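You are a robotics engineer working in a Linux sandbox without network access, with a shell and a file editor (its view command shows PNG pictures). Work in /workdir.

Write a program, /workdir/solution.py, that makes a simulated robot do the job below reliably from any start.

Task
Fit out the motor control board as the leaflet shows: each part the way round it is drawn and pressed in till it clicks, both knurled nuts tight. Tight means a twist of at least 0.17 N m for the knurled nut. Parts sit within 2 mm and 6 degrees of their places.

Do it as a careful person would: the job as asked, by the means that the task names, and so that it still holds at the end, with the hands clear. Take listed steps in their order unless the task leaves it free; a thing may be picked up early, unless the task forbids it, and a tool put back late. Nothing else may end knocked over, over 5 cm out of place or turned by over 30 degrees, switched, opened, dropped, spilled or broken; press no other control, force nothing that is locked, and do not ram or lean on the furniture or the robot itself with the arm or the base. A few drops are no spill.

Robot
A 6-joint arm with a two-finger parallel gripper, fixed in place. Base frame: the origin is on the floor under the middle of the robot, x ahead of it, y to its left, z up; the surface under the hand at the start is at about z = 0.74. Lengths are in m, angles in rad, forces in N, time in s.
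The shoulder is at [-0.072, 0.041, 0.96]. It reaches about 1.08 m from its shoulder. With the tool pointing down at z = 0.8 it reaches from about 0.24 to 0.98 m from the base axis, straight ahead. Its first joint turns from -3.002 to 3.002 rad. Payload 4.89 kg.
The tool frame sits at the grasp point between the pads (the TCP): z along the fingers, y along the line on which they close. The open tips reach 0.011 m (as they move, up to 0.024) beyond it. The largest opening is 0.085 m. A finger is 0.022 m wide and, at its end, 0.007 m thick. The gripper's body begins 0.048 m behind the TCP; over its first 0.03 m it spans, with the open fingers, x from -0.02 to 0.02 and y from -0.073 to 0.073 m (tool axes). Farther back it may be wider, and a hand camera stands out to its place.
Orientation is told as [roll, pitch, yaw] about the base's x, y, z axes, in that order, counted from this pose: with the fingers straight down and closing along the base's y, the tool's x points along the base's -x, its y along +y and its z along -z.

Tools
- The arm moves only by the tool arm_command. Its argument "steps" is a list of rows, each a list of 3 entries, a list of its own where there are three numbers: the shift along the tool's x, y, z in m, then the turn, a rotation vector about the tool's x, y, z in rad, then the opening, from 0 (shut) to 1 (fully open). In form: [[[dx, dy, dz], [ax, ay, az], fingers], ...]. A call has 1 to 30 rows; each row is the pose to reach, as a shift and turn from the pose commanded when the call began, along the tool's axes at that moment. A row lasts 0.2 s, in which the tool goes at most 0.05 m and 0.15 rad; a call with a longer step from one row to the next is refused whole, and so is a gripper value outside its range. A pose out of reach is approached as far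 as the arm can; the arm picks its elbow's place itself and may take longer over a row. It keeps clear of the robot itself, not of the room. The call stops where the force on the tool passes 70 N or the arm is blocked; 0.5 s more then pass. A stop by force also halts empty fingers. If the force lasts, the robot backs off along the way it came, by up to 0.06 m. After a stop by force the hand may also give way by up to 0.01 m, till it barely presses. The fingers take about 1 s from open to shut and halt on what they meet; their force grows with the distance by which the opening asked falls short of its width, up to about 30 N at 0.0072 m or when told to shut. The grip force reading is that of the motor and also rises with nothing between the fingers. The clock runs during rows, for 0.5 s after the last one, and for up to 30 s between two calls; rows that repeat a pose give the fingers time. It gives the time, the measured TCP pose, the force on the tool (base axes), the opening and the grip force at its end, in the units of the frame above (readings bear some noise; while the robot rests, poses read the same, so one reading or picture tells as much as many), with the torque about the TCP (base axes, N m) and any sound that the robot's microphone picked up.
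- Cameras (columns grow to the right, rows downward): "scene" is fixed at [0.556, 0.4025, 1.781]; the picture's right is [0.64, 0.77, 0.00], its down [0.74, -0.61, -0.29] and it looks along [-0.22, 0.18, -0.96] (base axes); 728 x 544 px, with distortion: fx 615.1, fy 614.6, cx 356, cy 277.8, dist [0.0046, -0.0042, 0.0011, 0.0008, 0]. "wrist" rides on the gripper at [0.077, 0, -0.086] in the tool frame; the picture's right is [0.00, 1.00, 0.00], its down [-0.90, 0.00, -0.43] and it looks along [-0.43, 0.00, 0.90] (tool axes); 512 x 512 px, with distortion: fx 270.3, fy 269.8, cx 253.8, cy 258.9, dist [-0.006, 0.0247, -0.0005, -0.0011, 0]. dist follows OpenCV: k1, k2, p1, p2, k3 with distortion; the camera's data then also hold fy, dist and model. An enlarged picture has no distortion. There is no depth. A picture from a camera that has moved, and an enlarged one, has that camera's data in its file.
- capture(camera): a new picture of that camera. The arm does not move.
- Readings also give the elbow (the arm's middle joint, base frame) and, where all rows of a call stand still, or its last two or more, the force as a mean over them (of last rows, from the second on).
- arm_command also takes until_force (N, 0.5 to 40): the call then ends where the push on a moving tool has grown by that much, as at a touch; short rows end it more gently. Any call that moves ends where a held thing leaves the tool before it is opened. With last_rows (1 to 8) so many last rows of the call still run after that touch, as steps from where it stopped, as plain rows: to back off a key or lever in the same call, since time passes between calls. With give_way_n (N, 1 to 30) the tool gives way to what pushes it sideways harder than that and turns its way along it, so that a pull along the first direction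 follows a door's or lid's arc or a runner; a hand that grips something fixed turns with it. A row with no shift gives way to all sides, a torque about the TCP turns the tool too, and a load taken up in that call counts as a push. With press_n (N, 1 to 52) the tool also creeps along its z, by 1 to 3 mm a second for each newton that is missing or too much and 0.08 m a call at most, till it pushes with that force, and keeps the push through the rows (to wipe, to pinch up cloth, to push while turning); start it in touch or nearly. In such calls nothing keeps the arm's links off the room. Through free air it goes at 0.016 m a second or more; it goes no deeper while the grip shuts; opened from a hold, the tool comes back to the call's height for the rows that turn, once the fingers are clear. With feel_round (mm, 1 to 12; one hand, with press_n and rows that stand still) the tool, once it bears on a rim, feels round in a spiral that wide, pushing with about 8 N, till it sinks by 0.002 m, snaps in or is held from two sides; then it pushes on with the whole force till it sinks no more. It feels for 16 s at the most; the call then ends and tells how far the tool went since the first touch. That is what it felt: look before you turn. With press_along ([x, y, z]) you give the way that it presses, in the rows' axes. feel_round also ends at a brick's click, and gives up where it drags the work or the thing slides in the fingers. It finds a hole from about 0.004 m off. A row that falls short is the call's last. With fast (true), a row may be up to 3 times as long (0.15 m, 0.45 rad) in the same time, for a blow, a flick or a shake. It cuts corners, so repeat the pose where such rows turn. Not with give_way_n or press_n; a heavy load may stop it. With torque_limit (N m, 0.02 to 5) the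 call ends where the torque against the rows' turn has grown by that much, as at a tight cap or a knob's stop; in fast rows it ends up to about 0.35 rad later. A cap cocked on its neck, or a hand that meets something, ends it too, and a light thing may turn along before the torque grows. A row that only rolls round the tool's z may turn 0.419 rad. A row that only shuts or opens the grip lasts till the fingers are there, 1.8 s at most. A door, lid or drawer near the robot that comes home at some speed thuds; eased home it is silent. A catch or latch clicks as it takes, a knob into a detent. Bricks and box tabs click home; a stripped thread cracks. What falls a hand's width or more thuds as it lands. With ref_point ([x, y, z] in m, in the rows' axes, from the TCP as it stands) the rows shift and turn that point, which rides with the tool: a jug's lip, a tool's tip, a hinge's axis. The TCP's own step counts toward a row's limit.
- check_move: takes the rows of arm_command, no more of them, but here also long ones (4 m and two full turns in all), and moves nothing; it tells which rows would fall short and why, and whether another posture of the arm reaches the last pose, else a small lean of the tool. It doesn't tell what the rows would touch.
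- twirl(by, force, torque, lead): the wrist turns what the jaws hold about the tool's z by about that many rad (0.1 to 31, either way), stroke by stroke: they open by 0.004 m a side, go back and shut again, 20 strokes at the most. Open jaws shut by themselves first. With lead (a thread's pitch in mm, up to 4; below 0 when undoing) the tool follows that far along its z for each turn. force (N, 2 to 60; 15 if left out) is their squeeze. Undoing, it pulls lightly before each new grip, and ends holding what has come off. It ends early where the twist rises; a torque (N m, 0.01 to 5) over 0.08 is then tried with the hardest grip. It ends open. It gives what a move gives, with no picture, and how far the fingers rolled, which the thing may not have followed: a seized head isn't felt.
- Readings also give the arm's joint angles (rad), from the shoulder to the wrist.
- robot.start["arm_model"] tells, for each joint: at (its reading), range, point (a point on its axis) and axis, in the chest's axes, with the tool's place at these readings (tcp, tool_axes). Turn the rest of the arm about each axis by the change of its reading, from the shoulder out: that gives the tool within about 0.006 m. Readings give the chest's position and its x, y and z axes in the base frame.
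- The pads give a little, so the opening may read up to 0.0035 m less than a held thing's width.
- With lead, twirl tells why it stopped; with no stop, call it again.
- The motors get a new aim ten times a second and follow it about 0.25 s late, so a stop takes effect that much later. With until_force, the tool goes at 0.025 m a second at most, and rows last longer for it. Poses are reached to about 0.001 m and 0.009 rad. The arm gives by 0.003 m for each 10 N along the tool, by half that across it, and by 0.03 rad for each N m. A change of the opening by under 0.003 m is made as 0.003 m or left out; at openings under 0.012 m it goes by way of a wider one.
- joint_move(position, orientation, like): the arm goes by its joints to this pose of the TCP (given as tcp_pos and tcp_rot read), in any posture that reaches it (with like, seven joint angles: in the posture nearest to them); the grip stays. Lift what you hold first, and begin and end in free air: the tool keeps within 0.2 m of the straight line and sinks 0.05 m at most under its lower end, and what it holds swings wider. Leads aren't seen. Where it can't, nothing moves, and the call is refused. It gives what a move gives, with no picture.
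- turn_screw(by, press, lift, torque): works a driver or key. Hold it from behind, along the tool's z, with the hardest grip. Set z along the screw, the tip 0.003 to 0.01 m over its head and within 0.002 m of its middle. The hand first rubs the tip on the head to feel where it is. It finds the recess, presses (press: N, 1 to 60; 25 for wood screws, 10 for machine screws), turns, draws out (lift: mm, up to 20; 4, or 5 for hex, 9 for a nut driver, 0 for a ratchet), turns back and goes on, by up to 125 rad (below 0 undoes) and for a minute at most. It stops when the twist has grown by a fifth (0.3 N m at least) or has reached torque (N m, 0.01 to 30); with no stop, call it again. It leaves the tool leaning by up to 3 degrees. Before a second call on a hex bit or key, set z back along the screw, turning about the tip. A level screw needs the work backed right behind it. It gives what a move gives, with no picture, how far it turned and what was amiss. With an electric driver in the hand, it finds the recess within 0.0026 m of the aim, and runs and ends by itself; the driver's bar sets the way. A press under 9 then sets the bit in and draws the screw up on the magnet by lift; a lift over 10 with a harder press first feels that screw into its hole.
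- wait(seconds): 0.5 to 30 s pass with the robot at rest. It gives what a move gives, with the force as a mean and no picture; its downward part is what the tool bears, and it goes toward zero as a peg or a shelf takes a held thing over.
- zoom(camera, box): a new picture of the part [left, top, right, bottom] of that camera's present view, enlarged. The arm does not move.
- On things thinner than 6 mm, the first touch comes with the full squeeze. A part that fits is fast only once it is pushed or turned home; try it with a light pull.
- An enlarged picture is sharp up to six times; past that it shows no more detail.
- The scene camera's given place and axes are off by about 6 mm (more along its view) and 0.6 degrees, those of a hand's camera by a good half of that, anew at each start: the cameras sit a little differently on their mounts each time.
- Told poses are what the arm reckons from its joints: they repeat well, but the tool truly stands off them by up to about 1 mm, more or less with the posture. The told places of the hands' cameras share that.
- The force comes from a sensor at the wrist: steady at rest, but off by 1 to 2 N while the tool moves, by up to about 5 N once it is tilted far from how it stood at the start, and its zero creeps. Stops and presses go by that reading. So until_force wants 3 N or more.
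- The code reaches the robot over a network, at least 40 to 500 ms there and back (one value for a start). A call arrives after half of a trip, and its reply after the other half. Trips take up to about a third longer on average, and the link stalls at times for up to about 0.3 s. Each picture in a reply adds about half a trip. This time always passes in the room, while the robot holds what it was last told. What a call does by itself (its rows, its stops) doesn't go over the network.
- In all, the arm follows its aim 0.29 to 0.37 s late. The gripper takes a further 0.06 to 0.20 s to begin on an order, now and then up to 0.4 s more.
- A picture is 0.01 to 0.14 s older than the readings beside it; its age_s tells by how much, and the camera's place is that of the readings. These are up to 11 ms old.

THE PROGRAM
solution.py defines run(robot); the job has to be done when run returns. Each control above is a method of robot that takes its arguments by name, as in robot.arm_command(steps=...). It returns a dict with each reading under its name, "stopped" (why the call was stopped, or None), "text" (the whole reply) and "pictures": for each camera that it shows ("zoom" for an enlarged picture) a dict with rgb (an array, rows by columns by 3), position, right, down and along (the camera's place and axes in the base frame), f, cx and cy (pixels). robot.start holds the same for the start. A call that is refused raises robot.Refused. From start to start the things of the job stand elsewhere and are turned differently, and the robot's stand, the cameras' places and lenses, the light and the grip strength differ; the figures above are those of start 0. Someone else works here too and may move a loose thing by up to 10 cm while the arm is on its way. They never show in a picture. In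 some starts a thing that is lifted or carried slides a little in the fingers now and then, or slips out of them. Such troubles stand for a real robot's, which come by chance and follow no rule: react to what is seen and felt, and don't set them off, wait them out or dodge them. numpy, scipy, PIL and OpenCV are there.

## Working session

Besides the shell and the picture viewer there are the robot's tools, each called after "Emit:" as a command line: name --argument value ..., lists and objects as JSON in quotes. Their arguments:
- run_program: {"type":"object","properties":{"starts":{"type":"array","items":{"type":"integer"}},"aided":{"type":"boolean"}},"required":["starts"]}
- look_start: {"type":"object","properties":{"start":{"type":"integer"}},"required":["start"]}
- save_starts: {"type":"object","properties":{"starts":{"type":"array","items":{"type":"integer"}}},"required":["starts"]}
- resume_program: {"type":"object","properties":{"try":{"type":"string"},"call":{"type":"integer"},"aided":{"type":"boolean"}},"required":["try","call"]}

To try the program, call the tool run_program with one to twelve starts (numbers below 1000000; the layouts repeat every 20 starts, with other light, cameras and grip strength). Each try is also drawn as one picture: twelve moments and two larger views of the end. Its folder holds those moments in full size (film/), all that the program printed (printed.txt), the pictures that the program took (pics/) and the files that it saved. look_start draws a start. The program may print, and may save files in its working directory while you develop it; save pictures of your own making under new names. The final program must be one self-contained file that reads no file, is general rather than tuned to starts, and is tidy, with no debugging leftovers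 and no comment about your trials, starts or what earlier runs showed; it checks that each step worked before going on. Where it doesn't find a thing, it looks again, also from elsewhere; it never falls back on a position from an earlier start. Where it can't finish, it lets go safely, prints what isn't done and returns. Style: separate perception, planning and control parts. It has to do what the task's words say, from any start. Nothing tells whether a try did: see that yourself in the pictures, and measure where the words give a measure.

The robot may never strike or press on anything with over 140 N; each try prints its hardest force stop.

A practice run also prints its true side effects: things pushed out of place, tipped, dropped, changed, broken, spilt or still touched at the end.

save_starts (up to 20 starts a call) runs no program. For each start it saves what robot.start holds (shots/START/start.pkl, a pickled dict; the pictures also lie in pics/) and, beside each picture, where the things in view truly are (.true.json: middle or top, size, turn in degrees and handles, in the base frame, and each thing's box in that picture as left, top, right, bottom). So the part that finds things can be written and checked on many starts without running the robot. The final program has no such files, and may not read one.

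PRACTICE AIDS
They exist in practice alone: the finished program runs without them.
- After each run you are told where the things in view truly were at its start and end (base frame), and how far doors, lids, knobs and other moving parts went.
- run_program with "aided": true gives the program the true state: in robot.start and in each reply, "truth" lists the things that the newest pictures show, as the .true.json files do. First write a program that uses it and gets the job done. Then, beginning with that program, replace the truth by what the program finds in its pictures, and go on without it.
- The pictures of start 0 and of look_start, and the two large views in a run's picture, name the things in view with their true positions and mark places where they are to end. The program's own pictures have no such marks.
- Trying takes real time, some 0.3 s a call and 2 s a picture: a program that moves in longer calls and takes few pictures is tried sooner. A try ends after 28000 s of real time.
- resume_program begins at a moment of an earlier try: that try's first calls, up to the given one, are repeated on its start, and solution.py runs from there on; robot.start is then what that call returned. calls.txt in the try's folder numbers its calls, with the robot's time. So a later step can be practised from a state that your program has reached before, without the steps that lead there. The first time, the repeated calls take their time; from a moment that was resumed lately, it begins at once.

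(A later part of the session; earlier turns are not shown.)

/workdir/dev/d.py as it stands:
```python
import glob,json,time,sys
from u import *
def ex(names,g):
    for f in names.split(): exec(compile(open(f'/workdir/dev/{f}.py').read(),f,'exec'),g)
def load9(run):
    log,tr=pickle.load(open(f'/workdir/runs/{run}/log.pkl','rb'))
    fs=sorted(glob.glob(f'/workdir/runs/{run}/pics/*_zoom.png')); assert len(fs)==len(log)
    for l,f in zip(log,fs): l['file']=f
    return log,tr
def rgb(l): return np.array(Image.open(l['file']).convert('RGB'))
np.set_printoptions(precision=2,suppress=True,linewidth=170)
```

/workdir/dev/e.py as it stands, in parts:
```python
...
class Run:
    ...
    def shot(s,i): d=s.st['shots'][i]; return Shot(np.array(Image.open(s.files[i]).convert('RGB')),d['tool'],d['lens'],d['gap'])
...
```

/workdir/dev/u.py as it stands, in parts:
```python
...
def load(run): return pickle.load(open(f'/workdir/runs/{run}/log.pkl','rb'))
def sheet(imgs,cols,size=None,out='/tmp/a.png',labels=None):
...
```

```bash
cd /workdir/dev; cat e.py; cat p4_held.py; cat p2_models.py
```

```text
import os,sys; os.chdir('/workdir/dev'); sys.path.insert(0,'/workdir/dev')
from d import *
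ex(open('/workdir/dev/base.txt').read()+' dbg t_dev',globals())
np.set_printoptions(precision=2,suppress=True,linewidth=170)
class Run:
    def __init__(s,name):
        s.dir=glob.glob(f'/workdir/runs/{name}*')[0] if not os.path.exists(f'/workdir/runs/{name}') else f'/workdir/runs/{name}'; s.st=pickle.load(open(s.dir+'/state.pkl','rb')); s.files=sorted(glob.glob(s.dir+'/pics/*_zoom.png'),key=lambda f:int(os.path.basename(f).split('_')[0])); s.n=len(s.st['shots']); s.files=s.files[len(s.files)-s.n:]
        s.mount,s.gains=s.st['mount'],s.st['gains']
    def shot(s,i): d=s.st['shots'][i]; return Shot(np.array(Image.open(s.files[i]).convert('RGB')),d['tool'],d['lens'],d['gap'])
    def world(s,i=None): w=World(); load_world(w,s.st['world'] if i is None else s.st['shots'][i]['world']); return w
    def view(s,i,known=None): return Eyes.view(s,s.shot(i),s.world(i).known() if known is None else known)
    def point(s,i): return s.st['shots'][i]['point']


def judge(kind, T, view, steps, information):
    """The fit of a part in one close view, starting from a pose that is known that well."""
    pixels = np.array(steps) * grain(kind)
    return appraise(kind.shape, refine(kind.shape, T, [view], pixels, (T, information), 1e-6), [view], pixels[-1])


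def merit(fit):
    return fit.score + 4 * fit.edges


def fit_lying(kind, T, view):
    """The fit of a part that should lie at T; None if it is not seen there, or is seen another way round."""
    information = stiffness(np.array([1.5, 1.5, 0.4]) * MM, [0.008, 0.008, 0.04])
    fit = judge(kind, T, view, (4, 2.5, 1.5, 1), information)
    others = [judge(kind, other, view, (2.5, 1.5, 1), information) for other in lookalikes(kind, fit.T)[:7]]
    note('sight', fit, (fit.T - T)[:3, 3], angle_between(fit.T, T) / DEG, max([merit(o) for o in others], default=0) - merit(fit))
    return fit if convincing(fit) and fit.edges > 0.66 and all(merit(other) < merit(fit) + 0.3 for other in others) else None


def fit_in_jaws(kind, T, view, tool, gap):
    """The fit of a held part that was at T, and may have slid or turned between the pads."""
    steady = judge(kind, T, view, (2.2, 1.5, 1, 1), stiffness(np.array([0.6, 0.3, 0.6]) * MM, [0.02, 0.03, 0.02], tool))
    if steady.edges > 0.9 and steady.colour > 0.8:
        note('  steady', steady)
        return steady
    pivot = apply(tool, (finger_tip(gap) - 4 * MM) * EZ)
    loosely = stiffness(np.array([2.5, 0.5, 2.5]) * MM, [0.04, 0.2, 0.04], tool)
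    fits = []
    for sag, turn in itertools.product(np.array([-3.5, 0, 3.5, 7, 11]) * MM, np.array([-36, -18, 0, 18, 36]) * DEG):
        R = rot(tool[:3, 1] * turn)
        fits.append(judge(kind, pose(R, pivot - R @ pivot - sag * EZ) @ T, view, (3.5, 2.2), loosely))
    fits = [judge(kind, fit.T, view, (2.2, 1.5, 1, 1), loosely) for fit in sorted(fits, key=lambda fit: -fit.score)[:4]]
    slid = max(fits, key=merit)
    note('  steady', steady, 'slid', slid)
    return slid if merit(slid) > merit(steady) + 0.8 else steady


def fit_over_seat(kind, seat, view, heights):
    """The fit of a part that stands in a seat, at about one of these heights over it; None if it is not seen there."""
    information = stiffness(np.array([0.4, 0.4, 3]) * MM, [0.03, 0.03, 0.02], seat)
    fits = [judge(kind, shifted(seat, height * EZ), view, (3, 2, 1.4, 1), information) for height in heights]
    note('  gauge', *[(fit, (inv(seat) @ fit.T)[:3, 3]) for fit in sorted(fits, key=merit)[-1:]])
    fits = [fit for fit in fits if convincing(fit) and fit.edges > 0.7 and angle_between(fit.T, seat) < 8 * DEG
            and np.all(np.abs((inv(seat) @ fit.T)[:3, 3] - max(heights) / 2 * EZ) < [2 * MM, 2 * MM, max(heights) / 2 + 2.5 * MM])]
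    return max(fits, key=merit, default=None)


def fit_fixture_closely(fixture, view, height):
    """The fit in a close view of the board or a holder, which lies level at this height."""
    T = flat_pose([*fixture.T[:2, 3], height], yaw_of(fixture.T))
    prior = T, stiffness(np.array([1.5, 1.5, 0.5]) * MM, [0.002, 0.002, 0.005])
    fit = refine(fixture.kind.shape, T, [view], np.array([1, 0.6, 0.4, 0.25]) * MM, prior, 1e-6)
    return appraise(fixture.kind.shape, fit, [view], 0.25 * MM)


def unbounded(solid):
    return Solid(solid.faces)


def unseen(solid):
    return Solid([], solid.bounds)


def pin_row(count, span, y):
    pins = [unbounded(block(x, y, 0.64, 0.64, -6, 0, GOLD)) for x in np.linspace(-span / 2, span / 2, count)]
    return pins + [unseen(block(0, y, span + 0.64, 0.64, -6, 0, GOLD))]


def plug_in_card(count, rows, length, width, colour, sink_colour):
    """Two pin headers under a small circuit board that carries a heat sink."""
    solids = [block(0, 0, length, width, 2.5, 4.1, colour, 0.2), unseen(block(1.5, 0, 12, 12, 4.1, 15.9, sink_colour)),
              unbounded(block(1.5, 0, 12, 12, 4.1, 6.9, sink_colour))]
    solids += [unbounded(block(1.5, (i - 2) * 2.68, 12, 1.28, 6.9, 15.9, sink_colour)) for i in range(5)]
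    for y in (-rows / 2, rows / 2):
        solids += [block(0, y, length, 2.5, 0, 2.5, BLACK)] + pin_row(count, length - 2.4, y)
    return solids


def driver_solids():
    return plug_in_card(8, 12.7, 20.25, 15.25, PURPLE, BLUE) + [block(-7.6, 0, 4.8, 8, 4.1, 8.45, WHITE, 0.4)]


def processor_solids():
    return plug_in_card(17, 15.2, 43.75, 17.9, NAVY, METAL) + [
        block(-17.9, 0, 9.7, 8.4, 4.1, 7.8, METAL, 0.7), block(15.4, 0, 4.9, 4.9, 4.1, 5.9, BLACK)]


def terminal_solids():
    solids = [block(0, 0, 21, 12.9, 0, 15, GREEN, 0.5), block(0, 4.26, 20.9, 4.35, 15, 19, ORANGE, 0.5),
              block(0, 0, 18, 6.4, -5.75, 0, GREEN), block(0, 0, 18, 6.4, -7, -5.75, GREEN, taper=0.7)]
    return solids + [decal(circle((i - 1.5) * 5, -1.9, 3.5, 8), 15, METAL) for i in range(4)]


def radio_solids():
    return pin_row(8, 17.9, 0) + [block(0, 0, 21.9, 5.8, 0, 3, BLACK), block(0, 0, 21.9, 1.62, 3, 29.9, RED, 0.2),
                                  block(0, -2.6, 16, 3.58, 5.8, 21.9, METAL, 0.4)]


def relay_solids():
    blades = [block(x, y, 6.2, 0.8, -7.4, 0, GOLD) for x in (-5, 5) for y in (-8, 8)]
    return blades + [block(0, 0, 25.9, 25.8, 0, 23.8, BLACK, 0.8), decal(rectangle(0, -8.5, 22.3, 5.2), 23.8, WHITE)]


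def fuse_solids(colour):
    blades = [block(x, 0, 5.3, 0.7, -6.5, 0, METAL) for x in (-4.6, 4.6)]
    return blades + [block(0, 0, 18.9, 4.5, 0, 11, colour, 0.4), block(0, 0, 18.9, 5.6, 11, 13, colour, 0.4)]


def bridge_solids():
    solids = [prism(rounded(0, 0, 41.4, 41.4, 3), 0, 4, ORANGE), prism(rounded(0, 0, 40.2, 40.2, 2.8), 4, 16, BLACK)]
    around = (np.arange(16) + 8.5) * np.pi / 8
    for side in (-1, 1):
        end = rounded(side * 70, 0, 16, 18, 7)
        inboard = side * end[:, 0] < 70
        end[inboard] = rounded(side * 70, 0, 16, 18, 0.05)[inboard]
        hole = np.c_[side * 70 + 3.6 * np.cos(around), 3.6 * np.sin(around)]
        solids += [block(side * 41.35, 0, 41.3, 18, 0, 4, ORANGE), tube(end, hole, 0, 4, ORANGE)]
    return solids


def nut_solids():
    solids = [tube(circle(0, 0, d, 24), circle(0, 0, 7.5, 24), *z, MIRROR) for d, z in ((24.1, (4, 14)), (13.4, (0, 4)))]
    return [Solid([(q, m if np.ptp(q[:, 2]) else SILVER, bevel) for q, m, bevel in s.faces], s.bounds) for s in solids]


PCB_TOP, SOCKET_HEIGHT, MAT_TOP = 14.0, 8.7, 8.0
SEAT, SHOULDER, POST_TOP = PCB_TOP + SOCKET_HEIGHT, PCB_TOP + 32.2, PCB_TOP + 50
COLUMNS = (-68, -36, -4, 28)
POSTS = ((-90, 6), (50, 6))
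FUSE_PADS = ((YELLOW, -8), (SKY, 19), (RED, 46))
FUSE_HOLDERS, RADIO_HOLDER = ((-79.5, -68), (-22, -68), (35.5, -68)), (55, 67)


def sockets(x, y, length, width, rows, z, material, turned=False):
    """One socket, or two that lie the given distance apart."""
    places = [(x + d, y, width, length) if turned else (x, y + d, length, width) for d in {-rows / 2, rows / 2}]
    return [socket(*place, z, z + SOCKET_HEIGHT, material, 1.86, 0.86) for place in places]


def board_solids():
    z = PCB_TOP
    solids = [prism(rounded(0, 0, 210, 140, 7), 0, 8, BLACK), block(0, 0, 196, 124, z - 1.6, z, PCB)]
    solids += sockets(-56, -38, 46.7, 5.1, 15.2, z, BLACK) + sockets(8, -38, 23.1, 5.1, 0, z, BLACK)
    solids += sockets(72, -41, 20.45, 5.1, 16, z, BLACK)
    marks = [(-84, -38, 3.7, 8.1, WHITE), (8, -46, 16.2, 4.2, WHITE), (72, -58.5, 24.2, 4.2, WHITE)]
    for x in COLUMNS:
        solids += sockets(x, 6, 23.1, 5.1, 12.7, z, BLACK) + sockets(x, 44, 22.3, 10.7, 0, z, GREEN)
        marks += [(x - 14.7, 6, 3.7, 8.1, WHITE), (x, 53.5, 21.1, 3, ORANGE)]
    for colour, y in FUSE_PADS:
        solids += sockets(78, y, 18.6, 5.1, 0, z, BLACK)
        marks.append((78, y, 26.1, 14.2, colour))
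    solids += [decal(rectangle(*mark[:4]), z, mark[4]) for mark in marks]
    for post in POSTS:
        solids += [prism(circle(*post, 9, 12), z, SHOULDER, GOLD), prism(circle(*post, 6, 12), SHOULDER, POST_TOP, METAL)]
    solids += [prism(circle(x, y, 4.7, 8), z, z + 1, METAL) for x in (-93, 93) for y in (-57, 57)]
    return solids + [prism(circle(x, -54, 8, 12), z, z + 10.6, BLACK) for x in (28, 40)]


def mat_solids():
    return [block(0, 0, 240, 220, 0, MAT_TOP, MAT), decal(rectangle(0, -103, 90, 9), MAT_TOP, WHITE)]


def left_mat_solids():
    solids = mat_solids() + sockets(-45, 68.4, 46.7, 5.1, 15.2, MAT_TOP, WHITE)
    for i in range(4):
        solids += sockets(56 * i - 84, 4.4, 22.3, 10.7, 0, MAT_TOP, WHITE, i == 2)
        solids += sockets(56 * i - 84, -62, 23.1, 5.1, 12.7, MAT_TOP, WHITE, i == 1)
    return solids + sockets(*RADIO_HOLDER, 23.1, 5.1, 0, MAT_TOP, WHITE)


def right_mat_solids():
    solids = mat_solids() + sockets(-78, -5, 20.45, 5.1, 16, MAT_TOP, WHITE, True)
    for place in FUSE_HOLDERS:
        solids += sockets(*place, 18.6, 5.1, 0, MAT_TOP, WHITE)
    return solids + [block(x, 66, 6, 24, MAT_TOP, MAT_TOP + 7, WHITE) for x in (-45, 45)]


def leaflet_solids():
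    """A card folded like a tent; its front foot runs along x through the origin."""
    def at(x, up, side):
        return x, 138 + side * 138 * (1 - up), 265 * up

    xs, ups = np.linspace(-210, 210, 7), np.linspace(0, 1, 6)
    quads = [[at(a, c, -1), at(b, c, -1), at(b, d, -1), at(a, d, -1)]
             for a, b in zip(xs, xs[1:]) for c, d in zip(ups, ups[1:])]
    quads += [[at(210 * s, c, -s), at(210 * s, c, s), at(210 * s, d, s), at(210 * s, d, -s)]
              for s in (-1, 1) for c, d in zip(ups, 0.999 * ups[1:])]
    return [Solid([(np.array(quad), CARD, 0.0) for quad in quads])]


def finger_tip(gap):
    """How far the finger tips reach beyond the TCP at this opening."""
    return np.sqrt(0.0575 ** 2 - (gap / 2 - 0.0057) ** 2) - 0.0333


@cache
def pads_shape(gap):
    """The two finger pads as they look, in the tool's frame."""
    middle = finger_tip(gap) / MM - 18.2
    outline = rounded(0, middle, 22, 37.4, 4.7)
    outline[:8] = rounded(0, middle, 22, 37.4, 0.05)[:8]
    solids = []
    for side in (-1, 1):
        for near, far, material in ((0, 1.55, BLACK), (1.55, 6.6, PAD)):
            layer = prism(outline, *sorted(side * (gap / MM / 2 + d) for d in (near, far)), material)
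            solids.append(Solid([(q[:, [0, 2, 1]] * [1, -1, 1], m, bevel) for q, m, bevel in layer.faces]))
    return Shape(solids)


@dataclass
class Grip:
    """A block of a part (mm) that the jaws can squeeze along one of the part's axes, covering the least area at least."""
    axis: int
    low: tuple
    high: tuple
    cost: float = 0.0
    spin: float = 0.0
    least: float = 6.0


@dataclass(eq=False)
class Kind:
    """rests: the ways in which it can be set down, as (direction of down, turns left till upright).

    twins: turns after which it is the same again. disguises: turns about its core after which it only
    looks much the same. lean: how far the hand may lean while fitting it. telltale: colours that give it away.
    """
    name: str
    shape: Shape
    telltale: tuple = ()
    grips: tuple = ()
    rests: tuple = (((0, 0, -1), 0),)
    twins: tuple = (np.eye(4),)
    lean: float = 25 * DEG
    core: tuple = (0, 0, 0)
    disguises: tuple = (rot(EZ * np.pi),)


def all_round(low, high, top=None):
    return Grip(0, low, high), Grip(1, low, high), Grip(2, (*low[:2], top[0]), (*high[:2], top[1]), 3)


def card_kind(name, solids, telltale, length, width):
    side = np.arctan2(width / 2 - 6, 11.8)
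    grips = (Grip(1, (-4.5, -6, 4.1), (7.5, 6, 15.9)), Grip(0, (-4.5, -6, 4.1), (7.5, 6, 15.9), 0.6),
             Grip(0, (length[0], -width / 2, 1), (length[1], width / 2, 4.1), 0.3),
             Grip(1, (length[0], -width / 2, 0), (length[1], width / 2, 4.1), 0.8),
             Grip(2, (-4.5, -6, -6), (7.5, 6, 15.9), 3))
    rests = (((0, 0, -1), 0), *(((0, s * np.cos(side), np.sin(side)), 1) for s in (-1, 1)))
    return Kind(name, Shape(solids, 1.007), telltale, grips, rests, core=EZ * 7 * MM)


HALF_TURN = (np.eye(4), pose(rot(EZ * np.pi)))
CUBE_TURNS = [A @ B @ C for A in (np.eye(3), rot(EZ * np.pi / 2)) for B in (np.roll(np.eye(3), k, 0) for k in range(3))
              for C in (np.eye(3), rot(EX * np.pi), rot(EY * np.pi), rot(EZ * np.pi))]
BLOCK_RESTS = (((0, 0, -1), 0), ((0, -1, 0), 1), ((0, 1, 0), 1), ((-1, 0, 0), 1), ((1, 0, 0), 1))

DRIVER = card_kind("motor driver", driver_solids(), (PURPLE, BLUE), (-10.15, 10.15), 15.3)
PROCESSOR = card_kind("processor card", processor_solids(), (NAVY,), (-22.75, 21.9), 17.9)
TERMINAL = Kind("terminal block", Shape(terminal_solids(), 1.002), (GREEN,),
                all_round((-10.5, -6.5, 0), (10.5, 6.5, 15), (-7, 19)), BLOCK_RESTS, core=EZ * 7.5 * MM, disguises=CUBE_TURNS[1:4])
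RELAY = Kind("relay", Shape(relay_solids()), (BLACK,), all_round((-13, -13, 0), (13, 13, 24), (-7.5, 24)), BLOCK_RESTS,
             core=EZ * 11.9 * MM, disguises=CUBE_TURNS[1:])
RADIO = Kind("radio card", Shape(radio_solids()), (RED,),
             (Grip(1, (-8, -4.4, 5.8), (8, 0.8, 22)), Grip(0, (-11, -0.8, 3), (11, 0.8, 30), 1),
              Grip(0, (-11, -2.9, 0), (11, 2.9, 3), 2), Grip(0, (-8, -4.4, 5.8), (8, -0.8, 22), 2, least=2)),
             (((0, -1, 0), 1), ((0, 1, 0.08), 1)), lean=60 * DEG, core=EZ * 14 * MM)
FUSES = [Kind(f"{name} fuse", Shape(fuse_solids(colour)), (colour,),
              (Grip(0, (-9.45, -2.3, 0), (9.45, 2.3, 13)), Grip(1, (-9.45, -2.85, 7), (9.45, 2.85, 13), 0.3),
               Grip(1, (-7.2, -0.35, -6.5), (7.2, 0.35, 0), 2), Grip(2, (-7.2, -0.6, -6.5), (7.2, 0.6, 13), 3)),
              (((0, -1, -0.05), 1), ((0, 1, -0.05), 1)), HALF_TURN, 60 * DEG,
              EZ * 6.5 * MM, (rot(EX * np.pi),))
         for name, (colour, _) in zip(("yellow", "blue", "red"), FUSE_PADS)]
BRIDGE = Kind("fan bridge", Shape(bridge_solids()), (ORANGE, BLACK),
              (Grip(1, (-17, -20, 4), (17, 20, 16)), Grip(0, (-20, -17, 4), (20, 17, 16), 0.5)),
              BLOCK_RESTS[:3], HALF_TURN, disguises=())
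NUT = Kind("knurled nut", Shape(nut_solids()), (SILVER,),
           tuple(Grip(1, (-3, -12, 4), (3, 12, 14), spin=a * DEG) for a in range(0, 180, 30)),
           (BLOCK_RESTS[0], *BLOCK_RESTS[3:]), tuple(pose(rot(EZ * a * DEG)) for a in range(0, 360, 45)), lean=1 * DEG,
           core=EZ * 9 * MM, disguises=(rot(EX * np.pi),))
BOARD = Kind("board", Shape(board_solids()), (PCB, BLACK))
MATS = [Kind(f"{side} mat", Shape(solids), (MAT,), disguises=[rot(EZ * k * np.pi / 2) for k in (1, 2, 3)])
        for side, solids in (("left", left_mat_solids()), ("right", right_mat_solids()))]
LEAFLET = Kind("leaflet", Shape(leaflet_solids()), disguises=())
LEAFLET_FOOT = Shape([decal(rectangle(0, 0, 520, 56), 0, WOOD), decal(rectangle(0, 20, 420, 40), 1, CARD)])

# The leaflet's steps in their order: each part with its place on the board. The models above
# are built the way round in which the leaflet draws them.
STEPS = [[(kind, pose(p=np.array(place) * MM)) for kind, place in step] for step in (
    [(DRIVER, (x, 6, SEAT)) for x in COLUMNS],
    [(TERMINAL, (x, 44, SEAT)) for x in COLUMNS],
    [(RADIO, (8, -38, SEAT)), (PROCESSOR, (-56, -38, SEAT))],
    [(kind, (78, y, SEAT)) for kind, (_, y) in zip(FUSES, FUSE_PADS)] + [(RELAY, (72, -41, SEAT))],
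    [(BRIDGE, (-20, 6, SHOULDER))],
    [(NUT, (*post, SHOULDER + 4)) for post in POSTS])]
PLACES = [place for step in STEPS for place in step]
PART_KINDS = list(dict.fromkeys(kind for kind, _ in PLACES))

# The holders on the mats in which a thin part can be stood for a new grip, as (holder, mat, place on the mat).
HOLDERS = {kind: [(Kind("holder", Shape(sockets(0, 0, length, 5.1, 0, -SOCKET_HEIGHT, WHITE))), mat,
                   pose(p=np.array([*place, MAT_TOP + SOCKET_HEIGHT]) * MM)) for place in places]
           for kinds, length, mat, places in (([RADIO], 23.1, MATS[0], [RADIO_HOLDER]), (FUSES, 18.6, MATS[1], FUSE_HOLDERS))
           for kind in kinds}
```

```bash
cd /workdir/runs/020_start9; ls; ls pics | head -5; ls pics | wc -l; cat printed.txt | cut -c1-300 | head -40; ls ../../shots | head -30
```

```text
calls.txt
film
film.png
notes.txt
pics
printed.txt
solution.py
state.pkl
texts.txt
000_scene.json
000_scene.png
000_wrist.json
000_wrist.png
001_scene.json
190
9 seated [10, 11, 13, 14, 15, 16] 92 959 26
0
1
10
11
12
13
14
15
16
17
18
19
2
3
4
5
6
7
8
9
```

```bash
cd /workdir/dev; cat t_dev.py | head -60; cat > /tmp/v.py <<'E'
exec(open('/workdir/dev/e.py').read())
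r=Run('020_start9')
ims=[]
for i in (20,21,22,23,24,28):
    im=r.shot(i).rgb if hasattr(r.shot(i),'rgb') else None
    ims.append(cv2.resize(np.array(Image.open(r.files[i]).convert('RGB')),(512,512)))
sheet(ims,3)
E
OMP_NUM_THREADS=1 python3 /tmp/v.py; python3 - <<'E'
import json,glob
for f in glob.glob('/workdir/shots/9/pics/*scene*.true.json'):
    d=json.load(open(f))
    for t in (d if isinstance(d,list) else d.get('things',d)):
        print(t)
E
```

```text
from u import *
def camT(pic):
    C=np.c_[pic['right'],pic['down'],pic['along']]; U,_,V=np.linalg.svd(C); return pose(U@V,pic['position'])
def mkview(pic,X=np.eye(4),gain=1): return View(pic['rgb'].astype(np.float32)*np.float32(gain),camT(pic)@X,pic['f'],pic['cx'],pic['cy'])
def overlay(shape,T,view,rad=None,size=500,g=.7,pixel=None,more=()):
    c=apply(T,shape.middle); rad=rad or shape.radius*1.2
    v=view.around(c,rad,pixel or 1e-5); k=size/max(v.size)
    im=gam(np.clip(cv2.resize(v.rgb,None,fx=k,fy=k,interpolation=cv2.INTER_CUBIC),0,255),g)
    for s,t in [(shape,T),*more]:
        e=Edges(s,t,v)
        for u in (v.project(e.points)+.5)*k-.5: cv2.circle(im,(int(round(u[0]*16)),int(round(u[1]*16))),14,(255,0,255),-1,cv2.LINE_AA,4)
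    return im
def tune(build,P,free,groups,pixel,rounds=4,width=1.5,pri=3.):
    """groups: list of (pose, [views]); every view gets its own shift, every group its own pose"""
    P=dict(P); P0=dict(P); st=[[T.copy(),np.zeros((len(V),3))] for T,V in groups]
    for it in range(rounds):
        S=Shape(build(P)); D=[(Shape(build({**P,k:P[k]+.01})).quads-S.quads)/.01 for k in free]
        m=len(free); Hs=np.eye(m)/pri**2; gs=-np.array([P[k]-P0[k] for k in free])/pri**2
        for s,(T,V) in zip(st,groups):
            f=refine(S,s[0],V,[pixel],slips=s[1],slack=.5*MM); s[0],s[1]=f.T,f.slips
            n=m+6+3*len(V); H=np.zeros((n,n)); g=np.zeros(n); H[m+6:,m+6:]=np.eye(n-m-6)/(.5*MM)**2; g[m+6:]=-s[1].ravel()/(.5*MM)**2
            H[m:m+6,m:m+6]+=np.eye(6)
            piv=apply(f.T,S.middle)
            for k,v in enumerate(V):
                e=Edges(S,shifted(f.T,f.slips[k]),v.around(piv,S.radius+9*pixel,pixel))
                if len(e.points)<5: continue
                J=np.zeros((len(e.points),n)); J[:,m:m+6]=e.slopes(piv); J[:,m+6+3*k:m+9+3*k]=J[:,m:m+3]
                fa,ed,sh=e.source
                for j,d in enumerate(D):
                    J[:,j]=np.sum(((d[fa,ed]*(1-sh[:,None])+d[fa,(ed+1)%4]*sh[:,None])@f.T[:3,:3].T)*J[:,m:m+3],1)
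                o,w=e.pull(np.zeros(len(J)),width); w=w*.3
                H+=(J*w[:,None]).T@J; g+=J.T@(w*o)*(1+.8/width**2)
            K=H[:m,m:]@np.linalg.inv(H[m:,m:]); Hs+=H[:m,:m]-K@H[m:,:m]; gs+=g[:m]-K@g[m:]
        x=np.linalg.solve(Hs,gs)
        for k,d in zip(free,x): P[k]+=d
    sd=np.sqrt(np.diag(np.linalg.inv(Hs)))
    print(' '.join(f'{k}={P[k]:.2f}'+(f'(±{s:.1f})' if s>.1 else '') for k,s in zip(free,sd)))
    return P,st
{'name': 'control board chassis', 'centre': [0.639, 0.334, 0.771], 'size': [0.21, 0.14, 0.063], 'yaw': -45.0, 'tilt': 0, 'foot_top_z': [0.74, 0.803], 'box': [332, 230, 470, 353]}
{'name': 'fan bridge', 'centre': [0.954, 0.206, 0.755], 'size': [0.156, 0.042, 0.016], 'yaw': -131.0, 'tilt': 5, 'foot_top_z': [0.74, 0.77], 'box': [556, 354, 625, 415]}
{'name': 'motor driver', 'centre': [0.323, 0.444, 0.751], 'size': [0.02, 0.016, 0.022], 'yaw': 44.0, 'tilt': 180, 'foot_top_z': [0.74, 0.762], 'box': [230, 205, 244, 218]}
{'name': 'terminal block', 'centre': [0.407, 0.434, 0.754], 'size': [0.021, 0.013, 0.026], 'yaw': 77.0, 'tilt': 90, 'foot_top_z': [0.748, 0.761], 'box': [272, 214, 289, 229]}
{'name': 'motor driver', 'centre': [0.336, 0.428, 0.751], 'size': [0.02, 0.016, 0.022], 'yaw': -140.0, 'tilt': 180, 'foot_top_z': [0.74, 0.762], 'box': [235, 213, 249, 228]}
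{'name': 'terminal block', 'centre': [0.401, 0.526, 0.754], 'size': [0.021, 0.013, 0.026], 'yaw': -38.0, 'tilt': 90, 'foot_top_z': [0.748, 0.761], 'box': [291, 179, 297, 191]}
{'name': 'motor driver', 'centre': [0.491, 0.436, 0.756], 'size': [0.02, 0.016, 0.022], 'yaw': -111.0, 'tilt': 98, 'foot_top_z': [0.746, 0.765], 'box': [318, 220, 333, 235]}
{'name': 'terminal block', 'centre': [0.495, 0.498, 0.762], 'size': [0.021, 0.013, 0.026], 'yaw': 45.0, 'tilt': 0, 'foot_top_z': [0.749, 0.775], 'box': [327, 191, 341, 206]}
{'name': 'motor driver', 'centre': [0.575, 0.462, 0.756], 'size': [0.02, 0.016, 0.022], 'yaw': 82.0, 'tilt': 98, 'foot_top_z': [0.746, 0.765], 'box': [366, 214, 381, 228]}
{'name': 'terminal block', 'centre': [0.519, 0.288, 0.746], 'size': [0.021, 0.013, 0.026], 'yaw': 89.0, 'tilt': 90, 'foot_top_z': [0.74, 0.753], 'box': [316, 292, 335, 307]}
{'name': 'flat fuse', 'centre': [0.968, 0.347, 0.742], 'size': [0.019, 0.006, 0.02], 'yaw': -54.0, 'tilt': 87, 'foot_top_z': [0.739, 0.746], 'box': [587, 304, 603, 317]}
{'name': 'flat fuse', 'centre': [0.576, 0.247, 0.742], 'size': [0.019, 0.006, 0.02], 'yaw': -29.0, 'tilt': 87, 'foot_top_z': [0.739, 0.746], 'box': [346, 321, 362, 334]}
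{'name': 'flat fuse', 'centre': [0.735, 0.144, 0.75], 'size': [0.019, 0.006, 0.02], 'yaw': -15.0, 'tilt': 87, 'foot_top_z': [0.747, 0.754], 'box': [438, 390, 453, 406]}
{'name': 'relay', 'centre': [0.76, 0.22, 0.765], 'size': [0.026, 0.026, 0.032], 'yaw': 45.0, 'tilt': 0, 'foot_top_z': [0.749, 0.78], 'box': [456, 336, 481, 364]}
{'name': 'processor card', 'centre': [0.488, 0.595, 0.761], 'size': [0.045, 0.018, 0.022], 'yaw': -45.0, 'tilt': 0, 'foot_top_z': [0.75, 0.772], 'box': [330, 154, 350, 173]}
{'name': 'radio card', 'centre': [0.559, 0.523, 0.768], 'size': [0.022, 0.007, 0.036], 'yaw': -45.0, 'tilt': 0, 'foot_top_z': [0.75, 0.786], 'box': [366, 181, 375, 200]}
```

View /tmp/a.png

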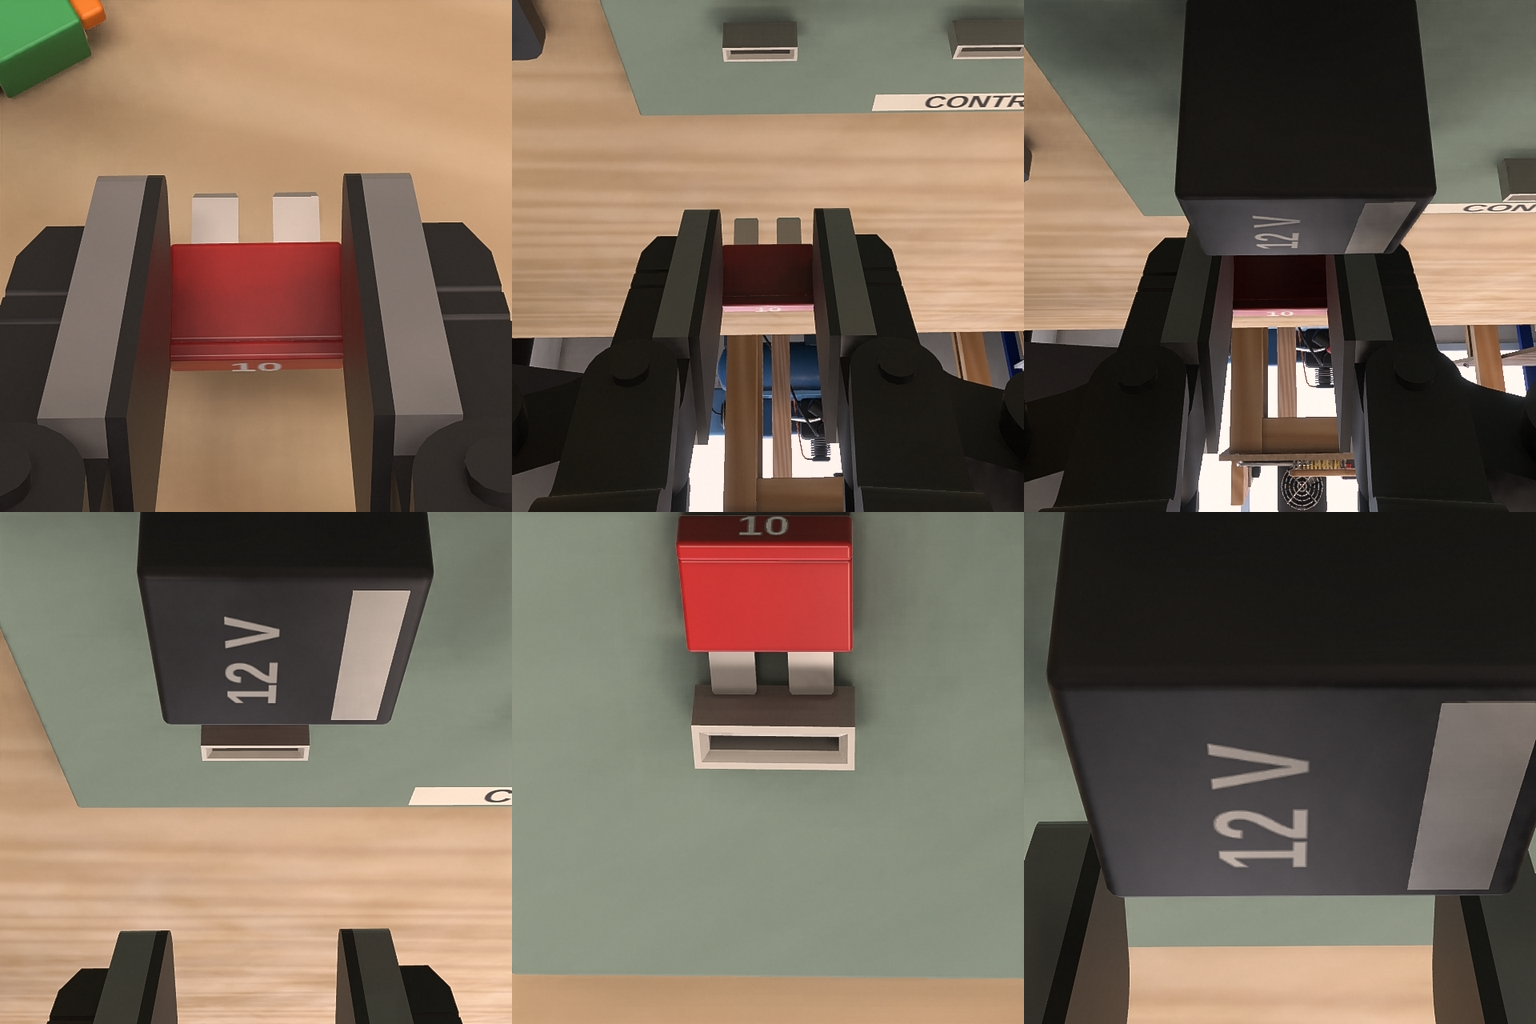

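```bash
cd /workdir/dev; cat p6_grasp.py
```

```text
STAND_OFF, LIFT, HOVER = 55 * MM, 40 * MM, 55 * MM
STEEPEST = 62 * DEG
AS_IT_LIES, TIPPED = 3, 4


@dataclass
class Goal:
    """Where a part may be put: into a fixture, or on the table with a direction of its own pointing down.

    turns_left counts the set-downs that are still needed after this one; it is -1 for the part's place.
    """
    turns_left: int
    fixture: Thing = None
    T: np.ndarray = None
    down: tuple = None


@dataclass
class Move:
    """How to take a part and where to put it. hold is the tool's pose in the part's frame."""
    hold: np.ndarray
    width: float
    opening: float
    back: np.ndarray
    goal: Goal
    cost: float


def lean_of(tools):
    return np.arccos(np.clip(-tools[..., 2, 2], -1, 1))


def crowding(gap):
    """The cost of having so little room."""
    return 0.25 * np.maximum(4 - gap / MM, 0) + 0.05 * np.maximum(8 - gap / MM, 0) + np.where(gap < 0.5 * MM, np.inf, 0)


def opened(width, spare):
    """An opening that is wider than a part by some spare, and that the jaws go to directly."""
    return max(width + spare, 12.5 * MM)


def holds_on(shape, grip, T):
    """Tool poses in the part's frame that put the pads on a grip from above, their costs, and the grip's width."""
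    low, high = np.array(grip.low) * MM, np.array(grip.high) * MM
    middle, size = (low + high) / 2, high - low
    closing, u, v = np.roll(np.eye(3), -grip.axis, 0)
    spin = pose(rot(EZ * grip.spin))
    up, floor = (T @ spin)[2, :3], np.min(shape.corners @ T[2, :3]) + 0.7 * MM
    rise = unit(up - closing * (up @ closing))
    width, face = size @ closing, (size @ u) * (size @ v) / MM ** 2
    share = (np.arange(7) - 3) / 7
    patch = middle + (share[:, None, None] * size * u + share[:, None] * size * v).reshape(-1, 3)
    step = 1 * MM if min(size @ u, size @ v) < 6 * MM else 2 * MM
    deep, aside = (g.ravel() for g in np.meshgrid(np.arange(-8 * MM, 15 * MM, step), np.arange(-14 * MM, 15 * MM, 2 * step)))
    holds, costs = [np.zeros((0, 4, 4))], [np.zeros(0)]
    for angle, y in itertools.product(np.arange(0, 360, 5) * DEG, (closing, -closing)):
        z = u * np.cos(angle) + v * np.sin(angle)
        x = np.cross(y, z)
        if up @ z > -np.cos(STEEPEST):
            continue
        tips = middle + np.outer(deep, z) + np.outer(aside, x)
        under = floor - (tips @ up - 11 * MM * abs(x @ up))
        tips += np.outer(under * (under > 0) * (under < step), rise)
        inside = np.minimum((tips @ z)[:, None] - patch @ z, 11 * MM - np.abs((tips @ x)[:, None] - patch @ x))
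        covered = np.clip(inside / (1.5 * MM), 0, 1).mean(1)
        good = covered * face > min(grip.least, 0.3 * face)
        holds.append(np.tile(pose(np.c_[x, y, z]), (good.sum(), 1, 1)))
        holds[-1][:, :3, 3] = tips[good] - finger_tip(width) * z
        costs.append((grip.cost + 20 / (8 + covered * face) + 0.6 * (1 - covered) + 0.02 * np.abs(aside) / MM)[good])
    holds, costs = np.concatenate(holds), np.concatenate(costs)
    if len(holds):
        bounds = shape.boxes[:, :, grip.axis]
        proud = (bounds[:, 0] < low[grip.axis] - 0.4 * MM) | (bounds[:, 1] > high[grip.axis] + 0.4 * MM)
        fingers = finger_boxes(width + 8 * MM, width)[[0, 1, 3, 4]].at(holds)
        free = palm_boxes(width)[:1].at(holds).clearance(Boxes.of(shape.boxes), 1 * MM) > 0
        free &= fingers.clearance(Boxes.of(shape.boxes[proud]), 2 * MM) > (1.4 if grip.least > 3 else 0.7) * MM
        holds, costs = holds[free], costs[free]
    return spin @ holds, costs, width


@cache
def skin(shape):
    """Points spread evenly over a shape's faces."""
    spacing = max(0.9 * MM, shape.radius / 45)
    points = []
    for a, b, c, d in shape.quads:
        s, t = (np.linspace(0, 1, 2 + int(np.linalg.norm(side) / spacing)) for side in (b - a, d - a))
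        near, far = a + np.outer(s, b - a), d + np.outer(s, c - d)
        points.append((near + t[:, None, None] * (far - near)).reshape(-1, 3))
    points = np.concatenate(points)
    return points[np.unique(np.round(points / spacing), axis=0, return_index=True)[1]]


def pinches(kind, T):
    """Batches of (holds, costs, width) that squeeze a part level from any side; those across its core hold best."""
    shape = kind.shape
    points, core = apply(T, skin(shape)), apply(T, kind.core)
    offsets, heights = (g.ravel() for g in np.meshgrid(np.linspace(-0.8, 0.8, 11) * shape.radius, np.array([0.8, 2.5, 5, 9]) * MM))
    for yaw in np.arange(0, 180, 6) * DEG:
        across, y = rot(EZ * yaw).T[:2]
        along, wide = (points - core) @ across, points @ y
        batches = {}
        for lean in np.arange(-55, 56, 11) * DEG:
            z = across * np.sin(lean) - EZ * np.cos(lean)
            x = np.cross(y, z)
            tips = core + np.outer(offsets, across) + x * 11 * MM * np.sign(x[2]) * min(abs(lean) / 0.4, 1)
            tips[:, 2] = points[:, 2].min() + heights + 11 * MM * abs(x[2])
            inside = np.minimum((tips @ z)[:, None] - points @ z, 11 * MM - np.abs((tips @ x)[:, None] - points @ x))
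            for tip, depth in zip(tips, inside):
                between = np.flatnonzero(depth > -0.5 * MM)
                if depth.max() < 1.5 * MM:
                    continue
                low, high = wide[between].min(), wide[between].max()
                a, b = (points[between[np.abs(wide[between] - face) < 0.4 * MM]].mean(0) for face in (low, high))
                skew = np.linalg.norm(np.cross(b - a, y)) / (high - low + 1e-6)
                if skew < 1 and 3 * MM < high - low < 70 * MM:
                    width = np.ceil((high - low) / MM) * MM
                    p = tip + y * ((low + high) / 2 - tip @ y) - finger_tip(width) * z
                    off_core = abs(np.average(along[between], weights=depth[between] + 0.5 * MM)) / width
                    cost = 2 * skew + (6 * MM / depth.max()) ** 2 + 20 * off_core
                    batches.setdefault(width, []).extend((pose(np.c_[s * x, s * y, z], p), cost) for s in (-1, 1))
        for width, rows in batches.items():
            holds = inv(T) @ np.array([tool for tool, _ in rows])
            free = hand_boxes(width + 10 * MM, width + 4 * MM).at(holds).clearance(Boxes.of(shape.boxes), 1 * MM) > -0.1 * MM
            if free.any():
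                yield holds[free], np.array([cost for _, cost in rows])[free] + 3, width


def rest_pose(shape, down, spot, yaw):
    R = rot(EZ * yaw) @ turn_onto(unit(down), -EZ)
    middle = R @ shape.middle
    return pose(R, spot - [middle[0], middle[1], (shape.corners @ R.T)[:, 2].min()])


def awkwardness(tools):
    """The cost of leaning the hand."""
    lean = lean_of(tools)
    return 0.7 * lean ** 2 + 3 * np.maximum(lean - 50 * DEG, 0) + np.where(lean > STEEPEST + 0.01, np.inf, 0)


class MovePlanner:
    """Finds the next move that brings one part nearer to its place on the board."""

    def __init__(self, world, thing, place, shunned=()):
        self.kind, self.spots, self.start, self.shunned = thing.kind, world.spots, thing.T, shunned
        self.space = Space(world, [thing])
        self.prospects = {}
        kind = self.kind
        self.rests = [Goal(left, down=down) for down, left in kind.rests]
        seats = [Goal(-1, world.board, world.board.T @ place @ twin) for twin in kind.twins]
        for holder in world.holders(kind):
            if distance_between(holder.T, thing.T) > 4 * MM:
                seats += [Goal(0, holder, holder.T @ twin) for twin in HALF_TURN]
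        others = sum((other.boxes() for other in world.loose if other is not thing), Boxes.of([]))
        self.goals = self.rests + [goal for goal in seats if Boxes.of(kind.shape.boxes).at(goal.T[None]).clearance(others, 2 * MM) > MM]

    def plan(self):
        """The best move by one of the part's own grips, or None. Holds like the shunned ones are avoided."""
        return self._best(self.start, self.goals, self._grips(self.start), True)

    def relocate(self):
        """A move by any hold that takes the part to a free spot, as it lies or tipped so that it falls over."""
        down = -self.start[2, :3]
        sides = [unit(np.cross(down, axis)) for axis in np.eye(3)[np.argsort(np.abs(down))[:2]]]
        goals = [Goal(AS_IT_LIES, down=down)] + [Goal(TIPPED, down=rot(s * side * 50 * DEG) @ down) for side in sides for s in (-1, 1)]
        return self._best(self.start, goals, [*self._grips(self.start), *pinches(self.kind, self.start)], True)

    def _grips(self, T):
        return [holds_on(self.kind.shape, grip, T) for grip in self.kind.grips]

    def put_away(self, hold, width):
        """A goal on the table at which the part can be let go as it is held now, or None."""
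        hand, down = hand_boxes(opened(width, 8 * MM), width), hold[:3, 2]
        for goal in sorted(self.rests, key=lambda goal: self._end_costs(goal, hold[None], hand)[0]):
            if np.isfinite(self._end_costs(goal, hold[None], hand)[0]):
                for _, T in self._free_poses(goal, hold, width):
                    return Goal(goal.turns_left, T=T)
        for drop in np.array([0, 4, 10, 20]) * MM:
            for _, T in self._free_poses(Goal(TIPPED, down=down), hold, width, drop):
                return Goal(TIPPED, T=T)
        return None

    def _end_costs(self, goal, holds, hand):
        if goal.fixture:
            tools = goal.T @ holds
            lean, camera_low = lean_of(tools), np.maximum(-tools[:, 2, 0], 0)
            steepness = unit((holds @ MOUNT)[:, :3, 3] - self.kind.shape.middle)[:, 2]
            costs = 1.5 * lean + 2 * camera_low + 15 * np.maximum(steepness - np.cos(32 * DEG), 0)
            costs = np.where((lean <= self.kind.lean) & (steepness < np.cos(20 * DEG)), costs, np.inf)
        else:
            tools = rest_pose(self.kind.shape, goal.down, np.zeros(3), 0) @ holds
            costs = awkwardness(tools) + crowding(hand.at(tools).lowest())
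        return costs + 6 * (1 + goal.turns_left)

    def _options(self, T, goals, grips):
        """Batches of (costs, holds, width, opening, goal), with the costs that are known without looking round."""
        for holds, costs, width in grips:
            hand = hand_boxes(opened(width, 5 * MM), width)
            keep = hand.at(T @ holds).lowest() > self.space.floor + 0.5 * MM
            holds, costs = holds[keep], costs[keep]
            costs = costs + awkwardness(T @ holds) + 1.5 * np.abs((T @ holds)[:, 2, 1])
            for other in self.shunned:
                costs += 1.5 * (np.sum((T @ holds)[:, :3, :3] * other[:3, :3], (1, 2)) > 2.9)
            for goal in goals:
                total = costs + self._end_costs(goal, holds, hand)
                order = np.argsort(total)[:np.isfinite(total).sum()]
                for part in np.array_split(order, len(order) // 120 + 1) if len(order) else ():
                    for spare, tight in ((10 * MM, 0), (6 * MM, 0.5), (3.5 * MM, 1.2)):
                        yield total[part] + tight, holds[part], width, opened(width, spare), goal

    def _best(self, T, goals, grips, look_ahead):
        best = None
        for costs, holds, width, opening, goal in sorted(self._options(T, goals, grips), key=lambda row: row[0][0]):
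            limit = np.inf if best is None else best.cost - (0.15 if look_ahead else 2)
            if costs[0] > limit:
                break
            checks = [(T, hand_boxes(opening, width), True)]
            if goal.fixture:
                release = hand_boxes(opened(width, 5 * MM), width)
                checks += [(shifted(goal.T, up * EZ), release, up == 0) for up in (0, 10 * MM, 25 * MM, HOVER)]
            for where, boxes, counts in checks:
                alive = costs < limit
                if alive.any():
                    extra = crowding(self.space.room(where @ holds[alive], boxes, 8 * MM))
                    costs[alive] += extra if counts else np.where(np.isinf(extra), np.inf, 0)
            for i in np.argsort(costs)[:3]:
                back = self._way_in(T @ holds[i], width, opening) if costs[i] < limit else None
                end = back is not None and (self._settle(goal, holds[i], width) if look_ahead else goal)
                if end:
                    best = Move(holds[i], width, opening, back, end, costs[i])
                    break
        return best

    def _way_in(self, tool, width, opening):
        """The direction from which the hand can come to a pose; None if it cannot, or cannot lift from there."""
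        outward = unit((tool[:3, 3] - SHOULDER_POINT) * [1, 1, 0])
        ways = [EZ, unit(EZ - tool[:3, 2]), -tool[:3, 2], unit(EZ - 0.6 * outward)]
        steps = np.array([3, 7, 13, 22, LIFT / MM, STAND_OFF / MM]) * MM
        hand = hand_boxes(opening)
        room = [np.min(self.space.room([shifted(tool, way * s) for s in steps], hand) - 0.1 * steps) for way in ways]
        way = int(np.argmax(np.minimum(room, 2 * MM) - 0.2 * MM * np.arange(len(ways))))
        lifted = self.space.room([shifted(tool, EZ * s) for s in steps[:-1]], hand_boxes(width))
        return ways[way] if room[way] >= 0 and lifted.min() >= 0 else None

    def _settle(self, goal, hold, width):
        """The goal with a pose from which the part's next move takes it further, or None."""
        if goal.turns_left < 0:
            return goal
        poses = [(None, goal.T)] if goal.fixture else itertools.islice(self._free_poses(goal, hold, width), 8)
        for key, T in poses:
            key = id(goal), key
            if key not in self.prospects:
                nearer = [other for other in self.goals if other.turns_left < goal.turns_left]
                self.prospects[key] = goal.turns_left == TIPPED or self._best(T, nearer, self._grips(T), False)
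            if self.prospects[key]:
                return Goal(goal.turns_left, goal.fixture, T)
        return None

    def _free_poses(self, goal, hold, width, drop=0.0):
        """Numbered poses at free spots in which the part can be let go."""
        shape, hand = self.kind.shape, hand_boxes(opened(width, 8 * MM), width)
        for n, spot in enumerate(self.spots):
            rests = np.array([rest_pose(shape, goal.down, spot + drop * EZ, yaw * DEG) for yaw in range(0, 360, 30)])
            tools = rests @ hold
            free = self.space.room(tools, hand) > 0.5 * MM
            free &= self.space.room([shifted(tool, LIFT * EZ) for tool in tools], hand, 25 * MM) > 20 * MM
            free &= Boxes.of(shape.boxes).at(rests).clearance(self.space.boxes, 40 * MM) > 30 * MM
            outward = unit((spot - SHOULDER_POINT) * [1, 1, 0])
            for k in sorted(np.flatnonzero(free), key=lambda k: -abs(tools[k, :3, 1] @ outward))[:4]:
                yield (n, k), rests[k]
```

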